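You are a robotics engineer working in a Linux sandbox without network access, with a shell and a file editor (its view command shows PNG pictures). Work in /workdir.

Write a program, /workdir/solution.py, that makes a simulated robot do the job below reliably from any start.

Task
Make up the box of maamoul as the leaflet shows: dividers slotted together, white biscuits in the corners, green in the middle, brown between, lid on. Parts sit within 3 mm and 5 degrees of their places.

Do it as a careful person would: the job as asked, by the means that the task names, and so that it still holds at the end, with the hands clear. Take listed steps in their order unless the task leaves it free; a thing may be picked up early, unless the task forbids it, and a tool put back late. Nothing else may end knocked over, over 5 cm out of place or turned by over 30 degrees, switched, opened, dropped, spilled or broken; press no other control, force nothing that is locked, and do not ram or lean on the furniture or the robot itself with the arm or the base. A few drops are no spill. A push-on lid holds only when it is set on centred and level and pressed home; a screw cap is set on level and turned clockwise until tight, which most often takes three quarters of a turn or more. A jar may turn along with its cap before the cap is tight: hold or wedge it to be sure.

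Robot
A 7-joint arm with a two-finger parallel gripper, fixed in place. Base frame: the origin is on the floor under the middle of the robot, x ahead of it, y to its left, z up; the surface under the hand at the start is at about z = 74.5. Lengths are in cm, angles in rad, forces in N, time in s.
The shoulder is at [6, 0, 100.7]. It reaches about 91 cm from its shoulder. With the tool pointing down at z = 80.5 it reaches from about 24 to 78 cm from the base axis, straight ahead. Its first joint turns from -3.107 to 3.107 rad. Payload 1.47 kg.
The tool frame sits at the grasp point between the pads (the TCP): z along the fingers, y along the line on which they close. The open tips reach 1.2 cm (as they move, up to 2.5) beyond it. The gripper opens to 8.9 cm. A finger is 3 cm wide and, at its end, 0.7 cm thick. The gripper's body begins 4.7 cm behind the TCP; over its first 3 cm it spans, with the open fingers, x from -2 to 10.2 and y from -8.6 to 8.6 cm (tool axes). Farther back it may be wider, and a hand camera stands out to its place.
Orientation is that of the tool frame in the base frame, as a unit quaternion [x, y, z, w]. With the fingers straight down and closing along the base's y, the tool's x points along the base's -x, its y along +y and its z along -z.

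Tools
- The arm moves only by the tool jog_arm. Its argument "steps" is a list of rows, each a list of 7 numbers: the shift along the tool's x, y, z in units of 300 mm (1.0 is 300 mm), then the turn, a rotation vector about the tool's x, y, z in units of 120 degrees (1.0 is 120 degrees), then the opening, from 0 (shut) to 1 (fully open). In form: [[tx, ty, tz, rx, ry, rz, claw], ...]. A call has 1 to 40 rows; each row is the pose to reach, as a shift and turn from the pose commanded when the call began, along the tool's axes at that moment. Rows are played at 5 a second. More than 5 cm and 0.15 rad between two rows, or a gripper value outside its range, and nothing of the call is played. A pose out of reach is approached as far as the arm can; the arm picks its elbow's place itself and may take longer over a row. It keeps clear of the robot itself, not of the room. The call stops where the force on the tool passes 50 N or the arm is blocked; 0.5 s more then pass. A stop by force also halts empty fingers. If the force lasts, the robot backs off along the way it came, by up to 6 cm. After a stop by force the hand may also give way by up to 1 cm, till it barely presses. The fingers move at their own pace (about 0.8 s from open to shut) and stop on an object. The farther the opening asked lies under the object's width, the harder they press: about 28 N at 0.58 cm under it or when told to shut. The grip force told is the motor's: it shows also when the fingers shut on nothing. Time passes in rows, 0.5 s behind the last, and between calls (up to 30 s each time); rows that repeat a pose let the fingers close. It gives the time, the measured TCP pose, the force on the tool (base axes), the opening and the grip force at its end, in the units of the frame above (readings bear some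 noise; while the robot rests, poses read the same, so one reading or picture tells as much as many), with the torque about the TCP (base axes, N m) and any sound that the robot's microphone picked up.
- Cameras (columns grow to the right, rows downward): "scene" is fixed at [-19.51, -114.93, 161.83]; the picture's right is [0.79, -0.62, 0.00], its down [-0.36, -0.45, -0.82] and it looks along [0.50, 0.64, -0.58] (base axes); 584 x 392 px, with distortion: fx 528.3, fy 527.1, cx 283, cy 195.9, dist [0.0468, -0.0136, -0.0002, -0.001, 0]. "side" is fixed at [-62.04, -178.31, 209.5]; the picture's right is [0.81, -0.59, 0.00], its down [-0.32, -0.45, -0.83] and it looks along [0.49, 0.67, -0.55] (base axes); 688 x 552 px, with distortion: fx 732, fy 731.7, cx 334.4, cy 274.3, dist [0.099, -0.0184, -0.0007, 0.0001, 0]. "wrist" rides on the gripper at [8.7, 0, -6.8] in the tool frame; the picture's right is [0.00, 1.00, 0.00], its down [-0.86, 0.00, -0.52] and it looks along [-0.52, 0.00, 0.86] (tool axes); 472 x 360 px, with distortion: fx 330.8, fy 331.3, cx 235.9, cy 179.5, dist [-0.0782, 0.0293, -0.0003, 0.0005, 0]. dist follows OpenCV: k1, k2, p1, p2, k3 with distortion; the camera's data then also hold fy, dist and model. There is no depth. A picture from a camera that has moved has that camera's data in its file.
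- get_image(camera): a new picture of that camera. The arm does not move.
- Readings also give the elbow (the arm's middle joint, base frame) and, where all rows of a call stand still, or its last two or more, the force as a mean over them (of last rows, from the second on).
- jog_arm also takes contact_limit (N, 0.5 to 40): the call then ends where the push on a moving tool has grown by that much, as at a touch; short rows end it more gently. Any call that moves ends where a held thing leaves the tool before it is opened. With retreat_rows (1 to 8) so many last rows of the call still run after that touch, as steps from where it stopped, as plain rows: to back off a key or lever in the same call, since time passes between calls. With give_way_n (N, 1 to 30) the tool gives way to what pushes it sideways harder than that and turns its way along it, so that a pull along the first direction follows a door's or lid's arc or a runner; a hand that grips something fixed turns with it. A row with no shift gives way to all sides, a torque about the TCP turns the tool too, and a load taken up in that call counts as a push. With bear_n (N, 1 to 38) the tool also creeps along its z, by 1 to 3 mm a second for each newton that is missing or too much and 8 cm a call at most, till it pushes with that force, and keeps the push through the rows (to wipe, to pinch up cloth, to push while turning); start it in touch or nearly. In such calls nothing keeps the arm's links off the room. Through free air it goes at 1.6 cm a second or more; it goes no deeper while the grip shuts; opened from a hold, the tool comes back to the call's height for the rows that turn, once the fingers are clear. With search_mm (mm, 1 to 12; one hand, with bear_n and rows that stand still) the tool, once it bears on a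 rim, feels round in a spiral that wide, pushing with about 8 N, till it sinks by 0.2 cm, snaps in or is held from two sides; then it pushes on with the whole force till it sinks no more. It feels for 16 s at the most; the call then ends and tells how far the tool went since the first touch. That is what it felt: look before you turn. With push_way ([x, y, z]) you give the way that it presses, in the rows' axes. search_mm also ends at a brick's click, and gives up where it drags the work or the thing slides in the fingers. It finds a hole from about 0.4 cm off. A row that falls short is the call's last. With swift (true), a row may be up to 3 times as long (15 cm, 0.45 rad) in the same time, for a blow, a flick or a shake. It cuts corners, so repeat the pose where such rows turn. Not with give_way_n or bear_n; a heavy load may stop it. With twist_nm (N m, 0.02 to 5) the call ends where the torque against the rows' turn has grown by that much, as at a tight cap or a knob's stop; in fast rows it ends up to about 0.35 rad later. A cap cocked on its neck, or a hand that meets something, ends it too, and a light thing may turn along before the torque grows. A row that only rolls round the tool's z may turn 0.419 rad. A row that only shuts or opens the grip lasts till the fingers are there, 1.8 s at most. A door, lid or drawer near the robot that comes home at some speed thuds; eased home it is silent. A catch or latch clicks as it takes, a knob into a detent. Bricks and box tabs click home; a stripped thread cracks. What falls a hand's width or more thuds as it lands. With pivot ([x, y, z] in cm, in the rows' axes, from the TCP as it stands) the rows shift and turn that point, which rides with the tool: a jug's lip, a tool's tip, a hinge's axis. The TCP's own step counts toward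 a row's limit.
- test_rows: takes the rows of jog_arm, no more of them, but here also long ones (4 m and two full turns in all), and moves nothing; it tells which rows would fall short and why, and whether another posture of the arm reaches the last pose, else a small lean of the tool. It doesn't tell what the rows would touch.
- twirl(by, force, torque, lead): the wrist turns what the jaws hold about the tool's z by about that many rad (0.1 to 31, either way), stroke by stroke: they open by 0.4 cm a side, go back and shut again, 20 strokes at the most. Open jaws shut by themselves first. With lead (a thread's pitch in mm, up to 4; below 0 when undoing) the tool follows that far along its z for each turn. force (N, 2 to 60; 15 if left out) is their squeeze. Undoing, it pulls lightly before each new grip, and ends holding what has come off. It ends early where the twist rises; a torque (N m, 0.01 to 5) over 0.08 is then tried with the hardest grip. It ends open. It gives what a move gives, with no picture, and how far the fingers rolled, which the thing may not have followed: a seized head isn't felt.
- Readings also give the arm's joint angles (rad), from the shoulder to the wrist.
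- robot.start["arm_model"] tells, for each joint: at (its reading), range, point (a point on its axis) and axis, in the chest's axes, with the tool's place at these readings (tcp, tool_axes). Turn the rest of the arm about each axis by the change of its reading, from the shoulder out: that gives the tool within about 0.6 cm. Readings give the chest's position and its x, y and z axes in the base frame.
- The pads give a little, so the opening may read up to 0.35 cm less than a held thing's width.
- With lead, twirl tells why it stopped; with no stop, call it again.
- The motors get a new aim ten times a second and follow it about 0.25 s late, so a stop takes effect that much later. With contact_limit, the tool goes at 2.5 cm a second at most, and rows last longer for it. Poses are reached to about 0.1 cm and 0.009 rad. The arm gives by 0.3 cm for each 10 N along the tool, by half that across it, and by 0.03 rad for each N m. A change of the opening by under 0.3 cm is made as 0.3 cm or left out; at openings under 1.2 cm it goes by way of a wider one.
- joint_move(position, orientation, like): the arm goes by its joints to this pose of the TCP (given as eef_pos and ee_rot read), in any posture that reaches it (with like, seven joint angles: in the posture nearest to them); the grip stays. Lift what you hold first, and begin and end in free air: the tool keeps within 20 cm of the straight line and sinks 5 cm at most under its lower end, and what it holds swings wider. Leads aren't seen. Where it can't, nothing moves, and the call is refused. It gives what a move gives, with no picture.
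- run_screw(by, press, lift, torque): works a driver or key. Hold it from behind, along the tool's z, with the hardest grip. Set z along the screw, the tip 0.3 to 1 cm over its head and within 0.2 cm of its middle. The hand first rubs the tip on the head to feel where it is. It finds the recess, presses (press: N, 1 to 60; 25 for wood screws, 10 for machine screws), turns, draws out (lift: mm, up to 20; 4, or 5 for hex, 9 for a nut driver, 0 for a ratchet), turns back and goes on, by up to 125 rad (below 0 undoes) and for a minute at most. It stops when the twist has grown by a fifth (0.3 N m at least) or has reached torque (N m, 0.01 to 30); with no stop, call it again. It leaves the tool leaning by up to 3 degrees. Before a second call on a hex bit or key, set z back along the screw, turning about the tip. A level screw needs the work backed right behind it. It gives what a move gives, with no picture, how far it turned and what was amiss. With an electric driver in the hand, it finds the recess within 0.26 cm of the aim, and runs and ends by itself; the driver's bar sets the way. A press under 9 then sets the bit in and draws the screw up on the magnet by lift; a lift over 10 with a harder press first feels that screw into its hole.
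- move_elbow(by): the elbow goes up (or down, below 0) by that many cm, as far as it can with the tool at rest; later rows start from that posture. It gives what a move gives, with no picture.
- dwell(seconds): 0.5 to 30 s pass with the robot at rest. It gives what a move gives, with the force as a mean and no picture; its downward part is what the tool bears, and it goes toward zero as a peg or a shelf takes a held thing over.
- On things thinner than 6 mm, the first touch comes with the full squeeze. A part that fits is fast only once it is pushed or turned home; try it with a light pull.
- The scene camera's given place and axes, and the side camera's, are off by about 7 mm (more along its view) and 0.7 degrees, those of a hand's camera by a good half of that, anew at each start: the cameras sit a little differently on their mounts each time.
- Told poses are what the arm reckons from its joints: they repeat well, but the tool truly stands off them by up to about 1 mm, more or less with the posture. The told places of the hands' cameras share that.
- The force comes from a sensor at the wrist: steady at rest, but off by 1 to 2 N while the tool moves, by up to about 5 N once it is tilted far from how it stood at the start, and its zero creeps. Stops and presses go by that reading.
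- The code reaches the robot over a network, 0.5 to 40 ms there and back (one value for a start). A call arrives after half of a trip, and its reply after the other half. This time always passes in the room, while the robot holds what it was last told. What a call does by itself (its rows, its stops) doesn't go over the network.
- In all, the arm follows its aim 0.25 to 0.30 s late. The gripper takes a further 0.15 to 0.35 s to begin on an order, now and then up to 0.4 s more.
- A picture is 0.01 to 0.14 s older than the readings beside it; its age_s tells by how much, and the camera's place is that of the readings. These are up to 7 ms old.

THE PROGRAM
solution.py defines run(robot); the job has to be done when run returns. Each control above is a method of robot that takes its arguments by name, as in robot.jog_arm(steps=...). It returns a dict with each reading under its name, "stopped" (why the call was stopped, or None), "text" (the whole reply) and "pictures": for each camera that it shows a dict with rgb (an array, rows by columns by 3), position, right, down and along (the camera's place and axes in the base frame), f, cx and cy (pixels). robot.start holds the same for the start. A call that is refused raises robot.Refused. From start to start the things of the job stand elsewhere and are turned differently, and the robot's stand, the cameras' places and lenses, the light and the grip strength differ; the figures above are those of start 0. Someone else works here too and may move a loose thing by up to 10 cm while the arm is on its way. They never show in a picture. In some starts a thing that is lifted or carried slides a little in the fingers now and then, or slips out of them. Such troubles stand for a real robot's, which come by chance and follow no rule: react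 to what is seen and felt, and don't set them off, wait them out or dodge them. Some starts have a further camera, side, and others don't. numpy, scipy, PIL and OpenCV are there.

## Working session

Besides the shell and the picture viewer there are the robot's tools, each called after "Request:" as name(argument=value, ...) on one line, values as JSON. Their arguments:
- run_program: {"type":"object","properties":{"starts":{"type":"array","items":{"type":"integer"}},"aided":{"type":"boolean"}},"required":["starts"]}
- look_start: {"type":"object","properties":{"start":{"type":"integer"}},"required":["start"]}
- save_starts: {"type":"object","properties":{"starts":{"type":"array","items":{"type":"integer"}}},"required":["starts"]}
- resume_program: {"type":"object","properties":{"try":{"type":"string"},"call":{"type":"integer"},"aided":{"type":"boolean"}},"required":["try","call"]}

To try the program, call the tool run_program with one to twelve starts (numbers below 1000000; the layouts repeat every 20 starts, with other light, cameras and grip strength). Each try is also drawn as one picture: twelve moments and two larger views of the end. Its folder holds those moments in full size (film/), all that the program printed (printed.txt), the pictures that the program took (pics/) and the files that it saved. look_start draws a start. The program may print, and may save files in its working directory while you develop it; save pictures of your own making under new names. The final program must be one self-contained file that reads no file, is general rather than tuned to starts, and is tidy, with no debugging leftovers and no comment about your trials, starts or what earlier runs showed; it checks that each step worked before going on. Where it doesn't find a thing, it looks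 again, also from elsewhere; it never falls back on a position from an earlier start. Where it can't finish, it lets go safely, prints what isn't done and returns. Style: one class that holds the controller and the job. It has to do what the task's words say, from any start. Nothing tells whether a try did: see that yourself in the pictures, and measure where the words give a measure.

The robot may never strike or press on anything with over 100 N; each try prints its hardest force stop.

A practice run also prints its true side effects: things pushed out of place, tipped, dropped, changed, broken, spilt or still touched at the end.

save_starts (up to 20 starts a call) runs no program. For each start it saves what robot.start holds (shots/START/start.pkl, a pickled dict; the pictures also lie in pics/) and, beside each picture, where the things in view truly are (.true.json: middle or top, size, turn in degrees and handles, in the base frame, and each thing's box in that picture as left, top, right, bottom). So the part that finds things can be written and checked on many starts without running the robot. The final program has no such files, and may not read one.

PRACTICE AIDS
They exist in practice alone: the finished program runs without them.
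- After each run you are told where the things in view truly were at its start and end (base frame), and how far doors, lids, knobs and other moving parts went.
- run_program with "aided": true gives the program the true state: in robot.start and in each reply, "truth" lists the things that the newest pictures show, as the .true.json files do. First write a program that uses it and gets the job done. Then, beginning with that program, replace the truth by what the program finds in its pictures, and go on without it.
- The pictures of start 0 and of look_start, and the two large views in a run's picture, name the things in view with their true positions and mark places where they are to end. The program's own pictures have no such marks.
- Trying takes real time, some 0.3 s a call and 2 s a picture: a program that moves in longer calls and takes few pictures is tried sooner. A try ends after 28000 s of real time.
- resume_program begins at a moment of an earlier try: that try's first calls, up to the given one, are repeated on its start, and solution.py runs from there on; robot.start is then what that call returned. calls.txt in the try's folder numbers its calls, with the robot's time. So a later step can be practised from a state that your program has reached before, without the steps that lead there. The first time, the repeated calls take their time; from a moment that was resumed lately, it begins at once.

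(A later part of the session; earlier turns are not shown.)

```bash
cd /workdir && ls -la . src dev runs && cat src/vision.py
```

```text
.:
total 52
drwxr-xr-x  9 agent agent  4096 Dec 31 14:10 .
drwxr-xr-x 22 root  root   4096 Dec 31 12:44 ..
drwxr-xr-x  2 agent agent  4096 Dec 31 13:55 dev
drwxr-xr-x  2 agent agent  4096 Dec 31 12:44 pics
drwxr-xr-x  7 agent agent  4096 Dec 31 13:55 runs
drwxr-xr-x 42 agent agent  4096 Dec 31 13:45 shots
-rw-r--r--  1 agent agent 10961 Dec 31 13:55 solution.py
drwxr-xr-x  2 agent agent  4096 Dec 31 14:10 src
drwxr-xr-x  3 agent agent  4096 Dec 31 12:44 start0
drwxr-xr-x  2 agent agent  4096 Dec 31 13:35 v

dev:
total 44
drwxr-xr-x 2 agent agent 4096 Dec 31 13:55 .
drwxr-xr-x 9 agent agent 4096 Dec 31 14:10 ..
-rw-r--r-- 1 agent agent 4073 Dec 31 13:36 base.py
-rw-r--r-- 1 agent agent 1671 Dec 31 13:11 e1.py
-rw-r--r-- 1 agent agent 1351 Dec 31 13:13 e2.py
-rw-r--r-- 1 agent agent 3090 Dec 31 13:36 e3.py
-rw-r--r-- 1 agent agent 1855 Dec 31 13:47 e4.py
-rw-r--r-- 1 agent agent 1864 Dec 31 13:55 e5.py
-rw-r--r-- 1 agent agent 5657 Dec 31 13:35 geo.py
-rw-r--r-- 1 agent agent  628 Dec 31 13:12 sheet.py

runs:
total 28
drwxr-xr-x 7 agent agent 4096 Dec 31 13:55 .
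drwxr-xr-x 9 agent agent 4096 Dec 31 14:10 ..
drwxr-xr-x 4 agent agent 4096 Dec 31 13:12 002_start0
drwxr-xr-x 4 agent agent 4096 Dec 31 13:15 003_start0
drwxr-xr-x 4 agent agent 4096 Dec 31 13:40 004_start0
drwxr-xr-x 4 agent agent 4096 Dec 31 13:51 006_start0
drwxr-xr-x 4 agent agent 4096 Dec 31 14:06 007_start0

src:
total 28
drwxr-xr-x 2 agent agent  4096 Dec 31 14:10 .
drwxr-xr-x 9 agent agent  4096 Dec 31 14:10 ..
-rw-r--r-- 1 agent agent 16511 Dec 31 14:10 vision.py
"""Makes up the box of maamoul: long dividers, short dividers, biscuits, lid.

Lengths are in cm, angles in rad, forces in N, and poses are 4 x 4 matrices in
the base frame.  Things are found by matching their known edges to pictures.
"""
from types import SimpleNamespace

import cv2
import numpy as np
from numpy.linalg import inv, norm
from scipy import fft
from scipy.spatial.transform import Rotation

# The box, about the middle of its rim: half sizes and the grooves' places.
BOX_OUTER, BOX_GROOVED, BOX_INNER = (10.2, 9.3), (9.8, 8.9), (9.4, 8.5)
BOX_HEIGHT, BOX_DEPTH = 4.6, 4.0
GROOVE, GROOVE_WIDTH = (3.2, 2.9), 0.49
DIVIDER_HEIGHT, DIVIDER_THICKNESS = 2.6, 0.4
TRAY_HALF, TRAY_FLOOR, TRAY_RIM = (15.5, 14.5), 0.5, 1.3
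LID_HEIGHT, LID_LIP, KNOB_WIDTH, KNOB_HEIGHT = 1.2, 0.6, 2.4, 2.1
BISCUIT_RADIUS = 1.95
UP = np.array([0.0, 0.0, 1.0])


# ---------------------------------------------------------------- geometry

def step(x=0.0, y=0.0, z=0.0, rx=0.0, ry=0.0, rz=0.0):
    """The pose with this shift and this rotation vector."""
    pose = np.eye(4)
    pose[:3, :3] = cv2.Rodrigues(np.array([rx, ry, rz], float))[0]
    pose[:3, 3] = x, y, z
    return pose


def raised(pose, by):
    return step(z=by) @ pose


def apply(pose, points):
    return np.asarray(points, float) @ pose[:3, :3].T + pose[:3, 3]


def yaw_of(pose):
    return np.arctan2(-pose[0, 1], pose[1, 1])


def turn_of(pose):
    return Rotation.from_matrix(pose[:3, :3]).as_rotvec()


def tilt_of(pose):
    return np.arccos(min(1.0, abs(pose[2, 2])))


def apart(a, b):
    """The level distance between two poses."""
    return norm(a[:2, 3] - b[:2, 3])


def wrap(angle, period=2 * np.pi):
    return (angle + period / 2) % period - period / 2


def unit(vectors):
    return vectors / np.maximum(norm(vectors, axis=-1, keepdims=True), 1e-9)


def hidden(eye, points, blocks):
    """Which points lie behind one of the blocks (pairs of corners)."""
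    if not len(blocks):
        return np.zeros(len(points), bool)
    corners = np.sort(np.array(blocks, float), axis=1) + [[0.02], [-0.02]]
    t = (corners[:, :, None] - points) / (eye - points + 1e-9)
    enter, leave = t.min(1).max(2), t.max(1).min(2)
    return ((leave > np.maximum(enter, 0)) & (enter < 1)).any(0)


# ------------------------------------------------------------------ shapes

def edge_shape(lines, blocks=(), **more):
    """A shape of lines (start, end, samples, sign) and of opaque blocks.

    Sign 1 says that, seen from above, the brighter side is left of the line;
    sign 0 leaves it open.
    """
    points, along, signs = [], [], []
    for start, end, count, sign in lines:
        span = np.subtract(end, start)
        points += [start + span * (i + 0.5) / count for i in range(count)]
        along += [unit(span)] * count
        signs += [sign] * count
    return SimpleNamespace(points=np.array(points), along=np.array(along),
                           signs=np.array(signs), blocks=list(blocks),
                           round=False, **more)


def polygon(corners, count, sign=0):
    return [(a, b, count, sign) for a, b in zip(corners, corners[1:] + corners[:1])]


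def rectangle(x, y, z, count, sign=0):
    return polygon([(x, y, z), (-x, y, z), (-x, -y, z), (x, -y, z)], count, sign)


def box_shape():
    lines = (rectangle(*BOX_OUTER, 0, 26) + rectangle(*BOX_INNER, 0, 30)
             + rectangle(*BOX_INNER, -BOX_DEPTH, 16))
    blocks = []
    for axis, side in ((0, 1), (0, -1), (1, 1), (1, -1)):
        def at(out, across, z):
            return (side * out, across, z) if axis == 0 else (across, side * out, z)

        inner, back, outer = BOX_INNER[axis], BOX_GROOVED[axis], BOX_OUTER[axis]
        middles, end = (-GROOVE[1 - axis], GROOVE[1 - axis]), BOX_OUTER[1 - axis]
        cheeks = [m + s * GROOVE_WIDTH / 2 for m in middles for s in (-1, 1)]
        lines += [(at(back, m - 0.1, 0), at(back, m + 0.1, 0), 2, 0) for m in middles]
        lines += [(at(inner, c, 0), at(inner, c, -3.4), 8, 0) for c in cheeks]
        lines += [(at(inner + 0.1, c, 0), at(back - 0.1, c, 0), 2, 0) for c in cheeks]
        blocks.append((at(back, -end, 0), at(outer, end, -BOX_HEIGHT)))
        stops = [-end] + cheeks + [end]
        blocks += [(at(inner, a, 0), at(outer, b, -BOX_HEIGHT))
                   for a, b in zip(stops[::2], stops[1::2])]
    return edge_shape(lines, blocks, name="box", stands=BOX_HEIGHT)


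def divider_shape(name, length, slot, slots_up):
    """A divider about the middle of its top edge, with x along it."""
    end, t, h = length / 2, DIVIDER_THICKNESS / 2, DIVIDER_HEIGHT
    whole = [(-end + 0.2, end - 0.2)]
    pieces = [(-end + 0.2, -slot - 0.4), (-slot + 0.4, slot - 0.4), (slot + 0.4, end - 0.2)]
    tops, feet = (pieces, whole) if slots_up else (whole, pieces)
    slot_z = (-0.2, -1.2) if slots_up else (-1.4, -2.4)
    lines = []
    for s in (1, -1):
        lines += [((s * b, s * t, 0), (s * a, s * t, 0), round(2.5 * (b - a)), 1)
                  for a, b in tops]
        lines += [((a, s * t, -h), (b, s * t, -h), round(b - a), 0) for a, b in feet]
        lines.append(((s * end, -s * 0.1, -0.15), (s * end, s * 0.1, -0.15), 4, 1))
        for y in (t, -t):
            lines.append(((s * end, y, -0.3), (s * end, y, 0.3 - h), 5, 0))
            lines += [((s * x, y, slot_z[0]), (s * x, y, slot_z[1]), 2, 0)
                      for x in (slot - 0.23, slot + 0.23)]
    blocks = [((-end, -t, -0.15), (end, t, -h)), ((0.2 - end, -t, 0), (end - 0.2, t, -h))]
    return edge_shape(lines, blocks, name=name, stands=h, end=end, slot=slot,
                      slots_up=slots_up, tint=(0.18, -0.33))


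def lid_shape():
    """The lid's inlay of stars and lines, about the middle of its top."""
    lines = []
    for x, y in ((9.33, 8.38), (8.70, 7.75)):
        lines += rectangle(x + 0.1, y + 0.1, 0, 16, 1) + rectangle(x - 0.1, y - 0.1, 0, 16, -1)
    tips = np.tile([1.48, 0.87], 8) * np.exp(1j * np.pi / 8 * np.arange(16))
    for i, j in np.ndindex(5, 5):
        star = tips + 3.3 * (i - 2) + 2.95j * (j - 2)
        if (i, j) != (2, 2):
            lines += polygon([(p.real, p.imag, 0) for p in star], 1, 1)
    r = KNOB_WIDTH / 2
    blocks = [((-r, -r, 0), (r, r, KNOB_HEIGHT)),
              ((*BOX_OUTER, 0), (-BOX_OUTER[0], -BOX_OUTER[1], LID_LIP - LID_HEIGHT))]
    return edge_shape(lines, blocks, name="lid", stands=LID_HEIGHT)


def biscuit_shape(name, profile, **more):
    """A body of revolution (height, radius), about the middle of its foot."""
    circle = np.exp(2j * np.pi * np.arange(48) / 48)
    cloud = np.array([(r * c.real, r * c.imag, z) for z, r in profile for c in circle])
    height = profile[-1][0]
    return SimpleNamespace(name=name, round=True, cloud=cloud, height=height, stands=0.0,
                           blocks=[((-1.8, -1.8, 0), (1.8, 1.8, height - 0.3))], **more)


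def outline(shape, eye):
    """Edge points, their directions and signs, for an eye in the shape's axes."""
    if not shape.round:
        return shape.points, shape.along, shape.signs
    sight = unit(shape.cloud.mean(0) - eye)
    a = unit(np.cross(sight, [1.0, 0.01, 0.0]))
    angles = 2 * np.pi * np.arange(56)[:, None] / 56
    outward = np.cos(angles) * a + np.sin(angles) * np.cross(sight, a)
    rays = shape.cloud - eye
    rim = (outward @ (rays / (rays @ sight)[:, None]).T).argmax(1)
    return shape.cloud[rim], np.cross(outward, sight), np.zeros(len(rim))


BOX = box_shape()
TRAY = edge_shape(rectangle(*TRAY_HALF, 0, 40), name="tray", stands=TRAY_RIM - 0.3)
LONG = divider_shape("long divider", 19.5, GROOVE[0], slots_up=True)
SHORT = divider_shape("short divider", 17.7, GROOVE[1], slots_up=False)
LID = lid_shape()
WHITE = biscuit_shape("white biscuit", [(0, 1.85), (0.4, 1.95), (0.9, 1.87), (1.4, 1.7),
                                        (1.9, 1.3), (2.3, 0.8), (2.6, 0.2)], tint=(0.08, -0.09))
BROWN = biscuit_shape("brown biscuit", [(0, 1.87), (0.4, 1.95), (1.2, 1.92), (1.6, 1.7),
                                        (1.9, 1.15), (2.0, 0.4)], tint=(0.48, -0.53))
GREEN = biscuit_shape("green biscuit", [(0, 1.87), (0.4, 1.97), (1.0, 1.9), (1.5, 1.6),
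                                        (1.9, 1.1), (2.2, 0.3)], tint=(-0.11, -0.77))


# ---------------------------------------------------------------- pictures

def make_view(picture):
    """A picture with its camera; screens lists (pose, blocks) that hide things."""
    u, _, vt = np.linalg.svd(np.array([picture[k] for k in ("right", "down", "along")]).T)
    camera = step(*picture["position"])
    camera[:3, :3] = u @ vt
    return SimpleNamespace(rgb=np.float32(picture["rgb"]), camera=camera, screens=[],
                           focal=np.array([picture["f"], picture.get("fy", picture["f"])]),
                           centre=np.array([picture["cx"], picture["cy"]]),
                           dist=picture.get("dist", np.zeros(5)))


def project(view, points, camera=None):
    seen = apply(inv(view.camera if camera is None else camera), points)
    flat = np.clip(seen[..., :2] / np.maximum(seen[..., 2:], 1e-3), -1.2, 1.2)
    x, y = flat[..., 0], flat[..., 1]
    k1, k2, p1, p2, k3 = view.dist
    r2 = x * x + y * y
    bulge = 1 + r2 * (k1 + r2 * (k2 + r2 * k3)) + 2 * (p1 * y + p2 * x)
    return np.stack([x * bulge + p2 * r2, y * bulge + p1 * r2], -1) * view.focal + view.centre


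def in_sight(view, points, margin=3):
    pixels = project(view, points)
    size = np.array(view.rgb.shape[1::-1])
    seen = ((pixels > margin) & (pixels < size - 1 - margin)).all(1)
    for pose, blocks in view.screens:
        back = inv(pose)
        seen[seen] = ~hidden(apply(back, view.camera[:3, 3]), apply(back, points[seen]), blocks)
    return seen


def colours(view, pixels):
    grid = np.float32(pixels).reshape(len(pixels), -1, 2)
    found = cv2.remap(view.rgb, grid, None, cv2.INTER_CUBIC, borderMode=cv2.BORDER_REPLICATE)
    return np.maximum(found, 0).reshape(pixels.shape[:-1] + (3,))


def tint_of(rgb):
    """Red and blue against green, as logarithms: a colour without its brightness."""
    return np.log((rgb[..., ::2] + 1) / (rgb[..., 1:2] + 1))


def visible_edges(view, shape, pose, margin=3):
    """The shape's edge points in sight, with their pixels, normals and signs."""
    eye = apply(inv(pose), view.camera[:3, 3])
    points, along, signs = outline(shape, eye)
    pixels = project(view, apply(pose, points))
    tangents = project(view, apply(pose, points + 0.1 * along)) - pixels
    keep = in_sight(view, apply(pose, points), margin)
    keep &= norm(np.cross(along, unit(points - eye)), axis=1) > 0.2
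    if not shape.round:
        keep &= ~hidden(eye, points, shape.blocks)
    normals = unit(tangents)[:, ::-1] * [1, -1]
    return points[keep], pixels[keep], normals[keep], signs[keep]


def nearest_edges(view, pixels, normals, signs, reach):
    """The offset along each normal to the best edge there, and its strength."""
    offsets = np.arange(-reach - 1, reach + 1.1, 0.5)
    sideways = (normals[:, ::-1] * [1, -1])[:, None, None] * np.arange(-1.5, 2)[:, None]
    grid = (pixels[:, None] + normals[:, None] * offsets[:, None])[:, :, None] + sideways
    profile = colours(view, grid).mean(2)
    change = profile[:, 2:] - profile[:, :-2]
    strength = norm(change, axis=2) * (change.sum(2) * signs[:, None] >= 0)
    before, here, after = strength[:, :-2], strength[:, 1:-1], strength[:, 2:]
    offsets = offsets[2:-2]
    peaks = here * (here > before) * (here >= after)
    best = np.arange(len(pixels)), (peaks * np.exp(-0.5 * (offsets / reach) ** 2)).argmax(1)
    bend = np.minimum(before[best] - 2 * here[best] + after[best], -1e-6)
    return offsets[best[1]] + np.clip(0.25 * (before[best] - after[best]) / bend, -1, 1), peaks[best]


def fit(views, shape, pose, play, reaches=(6, 4, 2, 2), mount_play=(0,) * 6):
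    """Lays a shape's edges on those of the pictures.

    Play says how far the pose may be off along and about its own axes, and
    mount_play the same for the camera.  Gives the pose and the camera's correction.
    """
    play = np.r_[play, mount_play]
    free = np.flatnonzero(play)
    change = np.zeros(12)
    for reach in reaches:
        matches = []
        for view in views:
            shifted = SimpleNamespace(**{**vars(view), "camera": view.camera @ step(*change[6:])})
            points, pixels, normals, signs = visible_edges(shifted, shape, pose @ step(*change[:6]))
            if len(points):
                offsets, strength = nearest_edges(view, pixels, normals, signs, reach)
                matches.append((view, points, pixels + normals * offsets[:, None], normals,
                                np.clip((strength - 2) / 12, 0, 1)))
        if not matches:
            break

        def errors(trial):
            thing, mount = pose @ step(*trial[:6]), step(*trial[6:])
            return np.concatenate([((project(v, apply(thing, p), v.camera @ mount) - e) * n).sum(1)
                                   for v, p, e, n, _ in matches])

        trust = np.concatenate([match[4] for match in matches])
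        error = errors(change)
        slope = np.array([errors(change + 1e-5 * e) - error for e in np.eye(12)[free]]).T / 1e-5
        stiffness, move = 1 / play[free] ** 2, np.zeros(len(free))
        for scale in reach * np.array([1, 0.6, 0.4, 0.3, 0.2, 0.2]):
            scale = max(scale, 1.2) if shape.round else scale
            weighted = slope.T * trust / (1 + ((error + slope @ move) / scale) ** 2)
            move = -np.linalg.solve(weighted @ slope + np.diag(stiffness),
                                    weighted @ error + stiffness * change[free])
        change[free] += move
    return pose @ step(*change[:6]), step(*change[6:])


def agreement(view, shape, pose, least=20):
    """How well a picture's edges follow the shape's: about 0 by chance, 1 at best."""
    _, pixels, normals, signs = visible_edges(view, shape, pose)
    if not len(pixels):
        return 0.0
    across, along = (colours(view, pixels + 0.8 * way) - colours(view, pixels - 0.8 * way)
                     for way in (normals, normals[:, ::-1] * [1, -1]))
    a, b = (across ** 2).sum(1), (along ** 2).sum(1)
    match = (a - b) / (a + b + 40)
    match = np.where(across.sum(1) * signs < 0, -abs(match), match)
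    return match.sum() / max(len(match), least)


def from_above(view, centre, span, cell):
    """The picture laid on a level square: colours, what is in sight, and the points."""
    ticks = (np.arange(fft.next_fast_len(round(span / cell))) * cell) - span / 2
    points = centre + np.stack([*np.meshgrid(ticks, ticks, indexing="ij"),
                                np.zeros((len(ticks),) * 2)], -1)
    seen = in_sight(view, points.reshape(-1, 3)).reshape(points.shape[:2])
    return colours(view, project(view, points)), seen, points


def guesses(view, shape, centre, span, count, cell=0.2):
    """The likeliest level poses of a shape within a square, at its centre's height."""
    if shape.round:
        facing = np.exp(2j * np.pi * np.arange(64) / 64)
        spots, signs, yaws, lift = BISCUIT_RADIUS * facing, 0, [0.0], 0.9
    else:
        top = abs(shape.points[:, 2]) < 0.2
        spots, facing = shape.points[top] @ [1, 1j, 0], shape.along[top] @ [1j, -1, 0]
        signs, yaws, lift = shape.signs[top], np.radians(np.arange(0, 180, 10 * cell)), 0.0
    rgb, seen, points = from_above(view, centre + lift * UP, span, cell)
    dx, dy = np.gradient(cv2.GaussianBlur(np.log(rgb + 20), (0, 0), 0.8), axis=(0, 1))
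    slopes = (dx + 1j * dy) * seen[..., None]
    if np.any(signs):
        power, field = 1, slopes.sum(2) / (abs(slopes.sum(2)) + 0.2)
    else:
        power, field, signs = 2, (slopes ** 2).sum(2) / ((abs(slopes) ** 2).sum(2) + 0.003), 1
    spectrum = fft.fft2(np.complex64(field))
    best, best_yaw = np.full(seen.shape, -np.inf), np.zeros(seen.shape)
    for yaw in yaws:
        turned = np.round(spots * np.exp(1j * yaw) / cell)
        stencil = np.zeros(seen.shape, np.complex64)
        np.add.at(stencil, (turned.real.astype(int), turned.imag.astype(int)),
                  signs * (facing * np.exp(1j * yaw)) ** power)
        score = fft.ifft2(spectrum * fft.fft2(stencil).conj()).real
        best_yaw[score > best] = yaw
        best = np.maximum(best, score)
    peaks = np.flatnonzero(best >= cv2.dilate(best, np.ones((5, 5))))
    peaks = peaks[np.argsort(-best.flat[peaks])[:count]]
    return [step(*points.reshape(-1, 3)[i] - lift * UP, rz=best_yaw.flat[i]) for i in peaks]
```

```bash
cd /workdir && cat dev/base.py && cat dev/sheet.py && cat solution.py | head -150
```

```text
import numpy as np, pickle, cv2, time
from scipy.spatial.transform import Rotation as Rot

def down(yaw, pitch=0.0):
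    """yaw 0: tool x = -X. pitch>0 leans tool so that camera looks more steeply down"""
    R = np.array([[-1,0,0],[0,1,0],[0,0,-1.0]])
    return Rot.from_euler('z', yaw).as_matrix() @ Rot.from_euler('y', pitch).as_matrix() @ R

class Arm:
    def __init__(s, robot):
        s.r = robot; s.last = robot.start; s.claw = min(1.0, robot.start['opening']/8.88); s.log = []
        s.p, s.R = s.meas()
    def meas(s):
        return np.array(s.last['eef_pos'], float), Rot.from_quat(s.last['ee_rot']).as_matrix()
    def rows(s, p, R, step=4.0, rstep=0.14):
        d = s.R.T @ (np.array(p) - s.p); rv = Rot.from_matrix(s.R.T @ R).as_rotvec()
        n = int(max(1, np.ceil(np.linalg.norm(d)/step), np.ceil(np.linalg.norm(rv)/rstep)))
        return [list(d*k/n/30) + list(rv*k/n/np.radians(120)) + [s.claw] for k in range(1, n+1)]
    def go(s, p, R=None, step=4.0, hold=0, **kw):
        R = s.R if R is None else R
        rows = s.rows(p, R, step)
        rows += [rows[-1]]*hold
        s.last = s.r.jog_arm(steps=[[float(x) for x in r] for r in rows], **kw)
        if s.last['stopped']:
            print('STOP', s.last['stopped']); u=(np.array(p)-s.p)/np.linalg.norm(np.array(p)-s.p); s.p = s.p+u*((s.meas()[0]-s.p)@u)
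        else:
            s.p, s.R = np.array(p, float), R
        mp, mR = s.meas()
        print('go t=%.1f'%s.last['time'], np.round(p,2), 'err', np.round(mp-p,3), np.round(Rot.from_matrix(mR@R.T).as_rotvec(),4), 'F', s.last['force'], 'T', s.last['wrist_torque'],'op', s.last['opening'], s.last['finger_force'], list(s.last.get('pictures') or []))
        return s.last
    def grip(s, w, n=1):
        s.claw = w/8.9
        s.last = s.r.jog_arm(steps=[[0,0,0,0,0,0,float(s.claw)]]*n)
        print('grip t=%.1f'%s.last['time'], w, s.last['opening'], s.last['finger_force'], s.last['force'], s.last['eef_pos'], s.last['stopped'])
    def pic(s, tag, cam='wrist'):
        r = s.r.get_image(camera=cam)
        s.log.append((tag, r)); pickle.dump(s.log, open('log.pkl','wb'))
        return r
    def cam_at(s, target, dist, R):
        """TCP so that the camera looks at target from dist"""
        along = R @ np.array([-0.518,0,0.855])
        return np.array(target) - along*dist - R @ np.array([8.7,0,-6.8])

class Kin:
    def __init__(s, start):
        m = start['arm_model']; s.m = {k: np.array(v, float) for k, v in m.items()}
        s.c = np.array(start['chest position'], float)
    def fk(s, q):
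        R, t = np.eye(3), s.c.copy(); pts = []
        for a, p, d in zip(s.m['axis'], s.m['point'], np.asarray(q) - s.m['at']):
            pts.append(R @ p + t)
            Q = Rot.from_rotvec(a/np.linalg.norm(a)*d).as_matrix()
            t = t + R @ (p - Q @ p); R = R @ Q
        return R @ s.m['tcp'] + t, R @ s.m['tool_axes'].T, pts
    def ik(s, p, R, side=None):
        from scipy.optimize import least_squares
        az = np.arctan2(p[1], p[0]-6); yaw = np.arctan2(-R[0,1], R[1,1])
        q7 = (np.pi + az - yaw + np.pi) % (2*np.pi) - np.pi
        if side and abs(q7) > 2.5: q7 = side*2.8
        q0 = np.array([az, 0, 0, 1.7, 0, 1.2, np.clip(q7, -2.8, 2.8)])
        def res(q):
            t, Q, _ = s.fk(q)
            return np.r_[t-p, 30*Rot.from_matrix(Q@R.T).as_rotvec(), 0.1*q[2], 0.1*q[4]]
        lo, hi = s.m['range'].T
        r = least_squares(res, q0, bounds=(lo+0.12, hi-0.12))
        return r.x, np.abs(r.fun[:6]).max()
def jm(a, p, R, side=None):
    q, e = a.kin.ik(np.array(p, float), R, side)
    t0 = a.last['time']
    a.last = a.r.joint_move(position=[float(x) for x in p], orientation=[float(x) for x in Rot.from_matrix(R).as_quat()], like=[float(x) for x in q])
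    a.p, a.R = np.array(p, float), R
    mp, mR = a.meas()
    print('jm dt=%.1f'%(a.last['time']-t0), np.round(p,1), 'ik %.3f'%e, 'err', np.round(mp-p,3), np.round(Rot.from_matrix(mR@R.T).as_rotvec(),4), 'q', np.round(q,2), 'dq', np.abs(q-a.last['joint angles']).max().round(3), a.last['elbow'], a.last['stopped'])
import sys,pickle,cv2,numpy as np
log=pickle.load(open(sys.argv[1]+'/log.pkl','rb'))
idx=eval(sys.argv[2]); sc=float(sys.argv[3]); cols=int(sys.argv[4]); rot=len(sys.argv)>6
ims=[]
for i in idx:
    tag,r=log[i]
    p=r['pictures'] if 'pictures' in r else {'w':r}
    im=list(p.values())[0]['rgb'][:,:,::-1]
    if rot: im=im[::-1,::-1]
    im=cv2.resize(im,(int(472*sc),int(360*sc)),interpolation=cv2.INTER_CUBIC)
    cv2.putText(im,f'{i} {tag}',(5,20),0,0.6,(0,255,255),1); ims.append(im)
while len(ims)%cols: ims.append(ims[0]*0)
cv2.imwrite(sys.argv[5],np.vstack([np.hstack(ims[i:i+cols]) for i in range(0,len(ims),cols)]))
import numpy as np, cv2, pickle
from scipy.spatial.transform import Rotation as Rot
from scipy.optimize import least_squares
np.set_printoptions(suppress=True, linewidth=200, precision=3)
def rz(a): c,s=np.cos(a),np.sin(a); return np.array([[c,-s,0],[s,c,0],[0,0,1.]])
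class View:
    def __init__(s,p,opening=8.88):
        s.rgb=p['rgb']; s.img=p['rgb'].astype(np.float32); s.c0=np.array(p['position'],float)
        u,_,vt=np.linalg.svd(np.array([p['right'],p['down'],p['along']],float).T); s.R0=u@vt
        s.f=np.array([p['f'],p.get('fy',p['f'])]); s.pp=np.array([p['cx'],p['cy']]); s.k=np.array(p['dist']); s.opening=opening
    def pose(s,m): return s.c0+s.R0@m[:3], s.R0@cv2.Rodrigues(np.array(m[3:6]))[0]
    def proj(s,P,m):
        c,R=s.pose(m); q=(P-c)@R; x,y=q[...,0]/q[...,2],q[...,1]/q[...,2]
        k1,k2,p1,p2,k3=s.k; r=x*x+y*y; d=1+r*(k1+r*(k2+r*k3))
        return np.stack([x*d+2*p1*x*y+p2*(r+2*x*x),y*d+p1*(r+2*y*y)+2*p2*x*y],-1)*s.f+s.pp
def blocked(c,P,boxes):
    d=c-P; d=np.where(np.abs(d)<1e-9,1e-9,d); out=np.zeros(len(P),bool)
    for lo,hi in boxes:
        a=(np.array(lo)-P)/d; b=(np.array(hi)-P)/d
        t0=np.minimum(a,b).max(1); t1=np.maximum(a,b).min(1)
        out|=(t1>np.maximum(t0,0))&(t0<1)
    return out
CAM_R=np.array([[0,1,0],[-.8555,0,-.5178],[-.5178,0,.8555]]).T; CAM_P=np.array([8.75,0,-6.86])
def fingers_hide(v,P,m):
    c,R=v.pose(m); T=v.R0@CAM_R.T; o=v.c0-T@CAM_P
    w=v.opening/2; tip=np.interp(v.opening,[0,2,4,6,8.9],[2.5,2.5,2.4,2.1,1.25])+.25
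    bx=[([-1.8,w-.25,-6],[1.8,w+.95,tip]),([-1.8,-w-.95,-6],[1.8,-w+.25,tip]),([-1.8,w,-6],[1.8,w+2,tip-2]),([-1.8,-w-2,-6],[1.8,-w,tip-2])]
    return blocked((c-o)@T,(P-o)@T,bx)
def edges(v,uv,tan,r,pol=None):
    n=np.stack([-tan[:,1],tan[:,0]],1); s=np.arange(-r-1,r+1.01,.5)
    g=uv[:,None,None]+n[:,None,None]*s[None,:,None,None]+tan[:,None,None]*np.array([-1.5,-.5,.5,1.5])[None,None,:,None]
    g=g.astype(np.float32).reshape(len(uv),-1,2)
    pr=cv2.remap(v.img,g[...,0],g[...,1],cv2.INTER_CUBIC).reshape(len(uv),len(s),4,3).mean(2)
    d=pr[:,2:]-pr[:,:-2]; s=s[1:-1]; mag=np.linalg.norm(d,axis=2)
    if pol is not None: mag=np.where(d.sum(2)*pol[:,None]<0,0,mag)
    pk=(mag[:,1:-1]>=mag[:,2:])&(mag[:,1:-1]>mag[:,:-2])
    sc=mag[:,1:-1]*pk*np.exp(-.5*(s[1:-1]/r)**2); i=sc.argmax(1)+1; k=np.arange(len(uv))
    a,b,c=mag[k,i-1],mag[k,i],mag[k,i+1]
    off=s[i]+.25*(a-c)/np.minimum(a-2*b+c,-1e-6)
    return uv+n*off[:,None],n,np.where(sc.max(1)>0,b,0)
def sample(segs):
    P=[];D=[];G=[]
    for g,a,b,n in segs:
        a,b=np.array(a,float),np.array(b,float); t=(np.arange(n)+.5)/n
        P.append(a+t[:,None]*(b-a)); D.append(np.tile((b-a)/np.linalg.norm(b-a),(n,1))); G+=[g]*n
    return np.vstack(P),np.vstack(D),np.array(G)
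def fit(views,model,x0,g0,free_g=True,radii=(6,4,3,2,2),m0=np.zeros(6),fixm=False,draw=None):
    x=np.r_[x0,m0,g0]
    for r in radii:
        segs,occ=model(x[10:]); P,D,G=sample(segs); obs=[]
        W=P@rz(x[3]).T+x[:3]; DW=D@rz(x[3]).T
        for v in views:
            m=x[4:10]; c,_=v.pose(m); uv=v.proj(W,m); t=v.proj(W+DW*.1,m)-uv; L=np.linalg.norm(t,axis=1)
            ok=(uv>r+3).all(1)&(uv<np.array(v.img.shape[1::-1])-r-4).all(1)&~blocked((c-x[:3])@rz(x[3]),P,occ)&~fingers_hide(v,W,m)&(L>.25)
            i=np.nonzero(ok)[0]; e,n,mag=edges(v,uv[i],t[i]/L[i,None],r); k=mag>3
            obs.append((i[k],e[k],n[k],np.minimum(mag[k]/15,1)))
        def res(x,split=False):
            W=sample(model(x[10:])[0])[0]@rz(x[3]).T+x[:3]
            R=[((v.proj(W[i],x[4:10])-e)*n).sum(1) for v,(i,e,n,w) in zip(views,obs)]
            if split: return R
            return np.r_[np.concatenate([a*o[3] for a,o in zip(R,obs)]),(x[4:10]-m0)/np.r_[[.4]*3,[.007]*3]*(1000 if fixm else .3),(x[10:]-g0)*(.3 if free_g else 1000)]
        x=least_squares(res,x,loss='cauchy',f_scale=.15*r,x_scale='jac',max_nfev=20).x
    R=res(x,True)
    if draw:
        ims=[]
        W=sample(model(x[10:])[0])[0]@rz(x[3]).T+x[:3]
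        for j in draw:
            v=views[j]; im=cv2.resize((255*(v.rgb[:,:,::-1]/255.)**.6).astype(np.uint8),None,fx=3,fy=3,interpolation=cv2.INTER_CUBIC)
            for u,rr in zip(v.proj(W[obs[j][0]],x[4:10]),R[j]): cv2.circle(im,tuple(np.round((u+.5)*3-.5).astype(int).tolist()),1,(0,255,0) if abs(rr)<.5 else (0,0,255),-1)
            ims.append(im)
        cv2.imwrite('v/fit.png',np.vstack(ims))
    return x,R,obs,G
def boxmodel(g):
    a,b,ia,ib,ga,gb,px,py,gw,fl,H=g; S=[]
    for s in (1,-1):
        S+=[('outer',(-a,s*b,0),(a,s*b,0),30),('outer',(s*a,-b,0),(s*a,b,0),30)]
        S+=[('inner',(-ia,s*ib,0),(ia,s*ib,0),30),('inner',(s*ia,-ib,0),(s*ia,ib,0),30)]
        S+=[('floor',(-ia,s*ib,-fl),(ia,s*ib,-fl),20),('floor',(s*ia,-ib,-fl),(s*ia,ib,-fl),20)]
        S+=[('foot',(-a,s*b,-H),(a,s*b,-H),20),('foot',(s*a,-b,-H),(s*a,b,-H),20)]
        for t in (1,-1):
            S+=[('back',(s*ga,t*py-.1,0),(s*ga,t*py+.1,0),2),('back',(t*px-.1,s*gb,0),(t*px+.1,s*gb,0),2)]
            for e in (gw,-gw):
                S+=[('groove',(s*ia,t*py+e,0),(s*ia,t*py+e,-3.6),8),('groove',(t*px+e,s*ib,0),(t*px+e,s*ib,-3.6),8)]
                S+=[('notch',(s*(ia+.1),t*py+e,0),(s*(ga-.1),t*py+e,0),2),('notch',(t*px+e,s*(ib+.1),0),(t*px+e,s*(gb-.1),0),2)]
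    e=.02; occ=[]
    for s in (1,-1):
        def B(x0,x1,y0,y1): occ.append(([min(x0,x1)+e,min(y0,y1)+e,-H+e],[max(x0,x1)-e,max(y0,y1)-e,-e]))
        B(s*ga,s*a,-b,b); B(-a,a,s*gb,s*b)
        for u,w in ((-b,-py-gw),(-py+gw,py-gw),(py+gw,b)): B(s*ia,s*a,u,w)
        for u,w in ((-a,-px-gw),(-px+gw,px-gw),(px+gw,a)): B(u,w,s*ib,s*b)
    return S,occ
BG=np.array([10.2,9.3,9.4,8.5,9.8,8.9,3.2,2.9,.25,4.0,4.6])
import numpy as np, pickle, cv2, time
from scipy.spatial.transform import Rotation as Rot

def down(yaw, pitch=0.0):
    """yaw 0: tool x = -X. pitch>0 leans tool so that camera looks more steeply down"""
    R = np.array([[-1,0,0],[0,1,0],[0,0,-1.0]])
    return Rot.from_euler('z', yaw).as_matrix() @ Rot.from_euler('y', pitch).as_matrix() @ R

class Arm:
    def __init__(s, robot):
        s.r = robot; s.last = robot.start; s.claw = min(1.0, robot.start['opening']/8.88); s.log = []
        s.p, s.R = s.meas()
    def meas(s):
        return np.array(s.last['eef_pos'], float), Rot.from_quat(s.last['ee_rot']).as_matrix()
    def rows(s, p, R, step=4.0, rstep=0.14):
        d = s.R.T @ (np.array(p) - s.p); rv = Rot.from_matrix(s.R.T @ R).as_rotvec()
        n = int(max(1, np.ceil(np.linalg.norm(d)/step), np.ceil(np.linalg.norm(rv)/rstep)))
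        return [list(d*k/n/30) + list(rv*k/n/np.radians(120)) + [s.claw] for k in range(1, n+1)]
    def go(s, p, R=None, step=4.0, hold=0, **kw):
        R = s.R if R is None else R
        rows = s.rows(p, R, step)
        rows += [rows[-1]]*hold
        s.last = s.r.jog_arm(steps=[[float(x) for x in r] for r in rows], **kw)
        if s.last['stopped']:
            print('STOP', s.last['stopped']); u=(np.array(p)-s.p)/np.linalg.norm(np.array(p)-s.p); s.p = s.p+u*((s.meas()[0]-s.p)@u)
        else:
            s.p, s.R = np.array(p, float), R
        mp, mR = s.meas()
        pass
        return s.last
    def grip(s, w, n=1):
        s.claw = w/8.9
        s.last = s.r.jog_arm(steps=[[0,0,0,0,0,0,float(s.claw)]]*n)
        pass
    def pic(s, tag, cam='wrist'):
        r = s.r.get_image(camera=cam)
        s.log.append((tag, r)); pickle.dump(s.log, open('log.pkl','wb'))
        return r
    def cam_at(s, target, dist, R):
        """TCP so that the camera looks at target from dist"""
        along = R @ np.array([-0.518,0,0.855])
        return np.array(target) - along*dist - R @ np.array([8.7,0,-6.8])

class Kin:
    def __init__(s, start):
        m = start['arm_model']; s.m = {k: np.array(v, float) for k, v in m.items()}
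        s.c = np.array(start['chest position'], float)
    def fk(s, q):
        R, t = np.eye(3), s.c.copy(); pts = []
        for a, p, d in zip(s.m['axis'], s.m['point'], np.asarray(q) - s.m['at']):
            pts.append(R @ p + t)
            Q = Rot.from_rotvec(a/np.linalg.norm(a)*d).as_matrix()
            t = t + R @ (p - Q @ p); R = R @ Q
        return R @ s.m['tcp'] + t, R @ s.m['tool_axes'].T, pts
    def ik(s, p, R, side=None):
        from scipy.optimize import least_squares
        az = np.arctan2(p[1], p[0]-6); yaw = np.arctan2(-R[0,1], R[1,1])
        q7 = (np.pi + az - yaw + np.pi) % (2*np.pi) - np.pi
```

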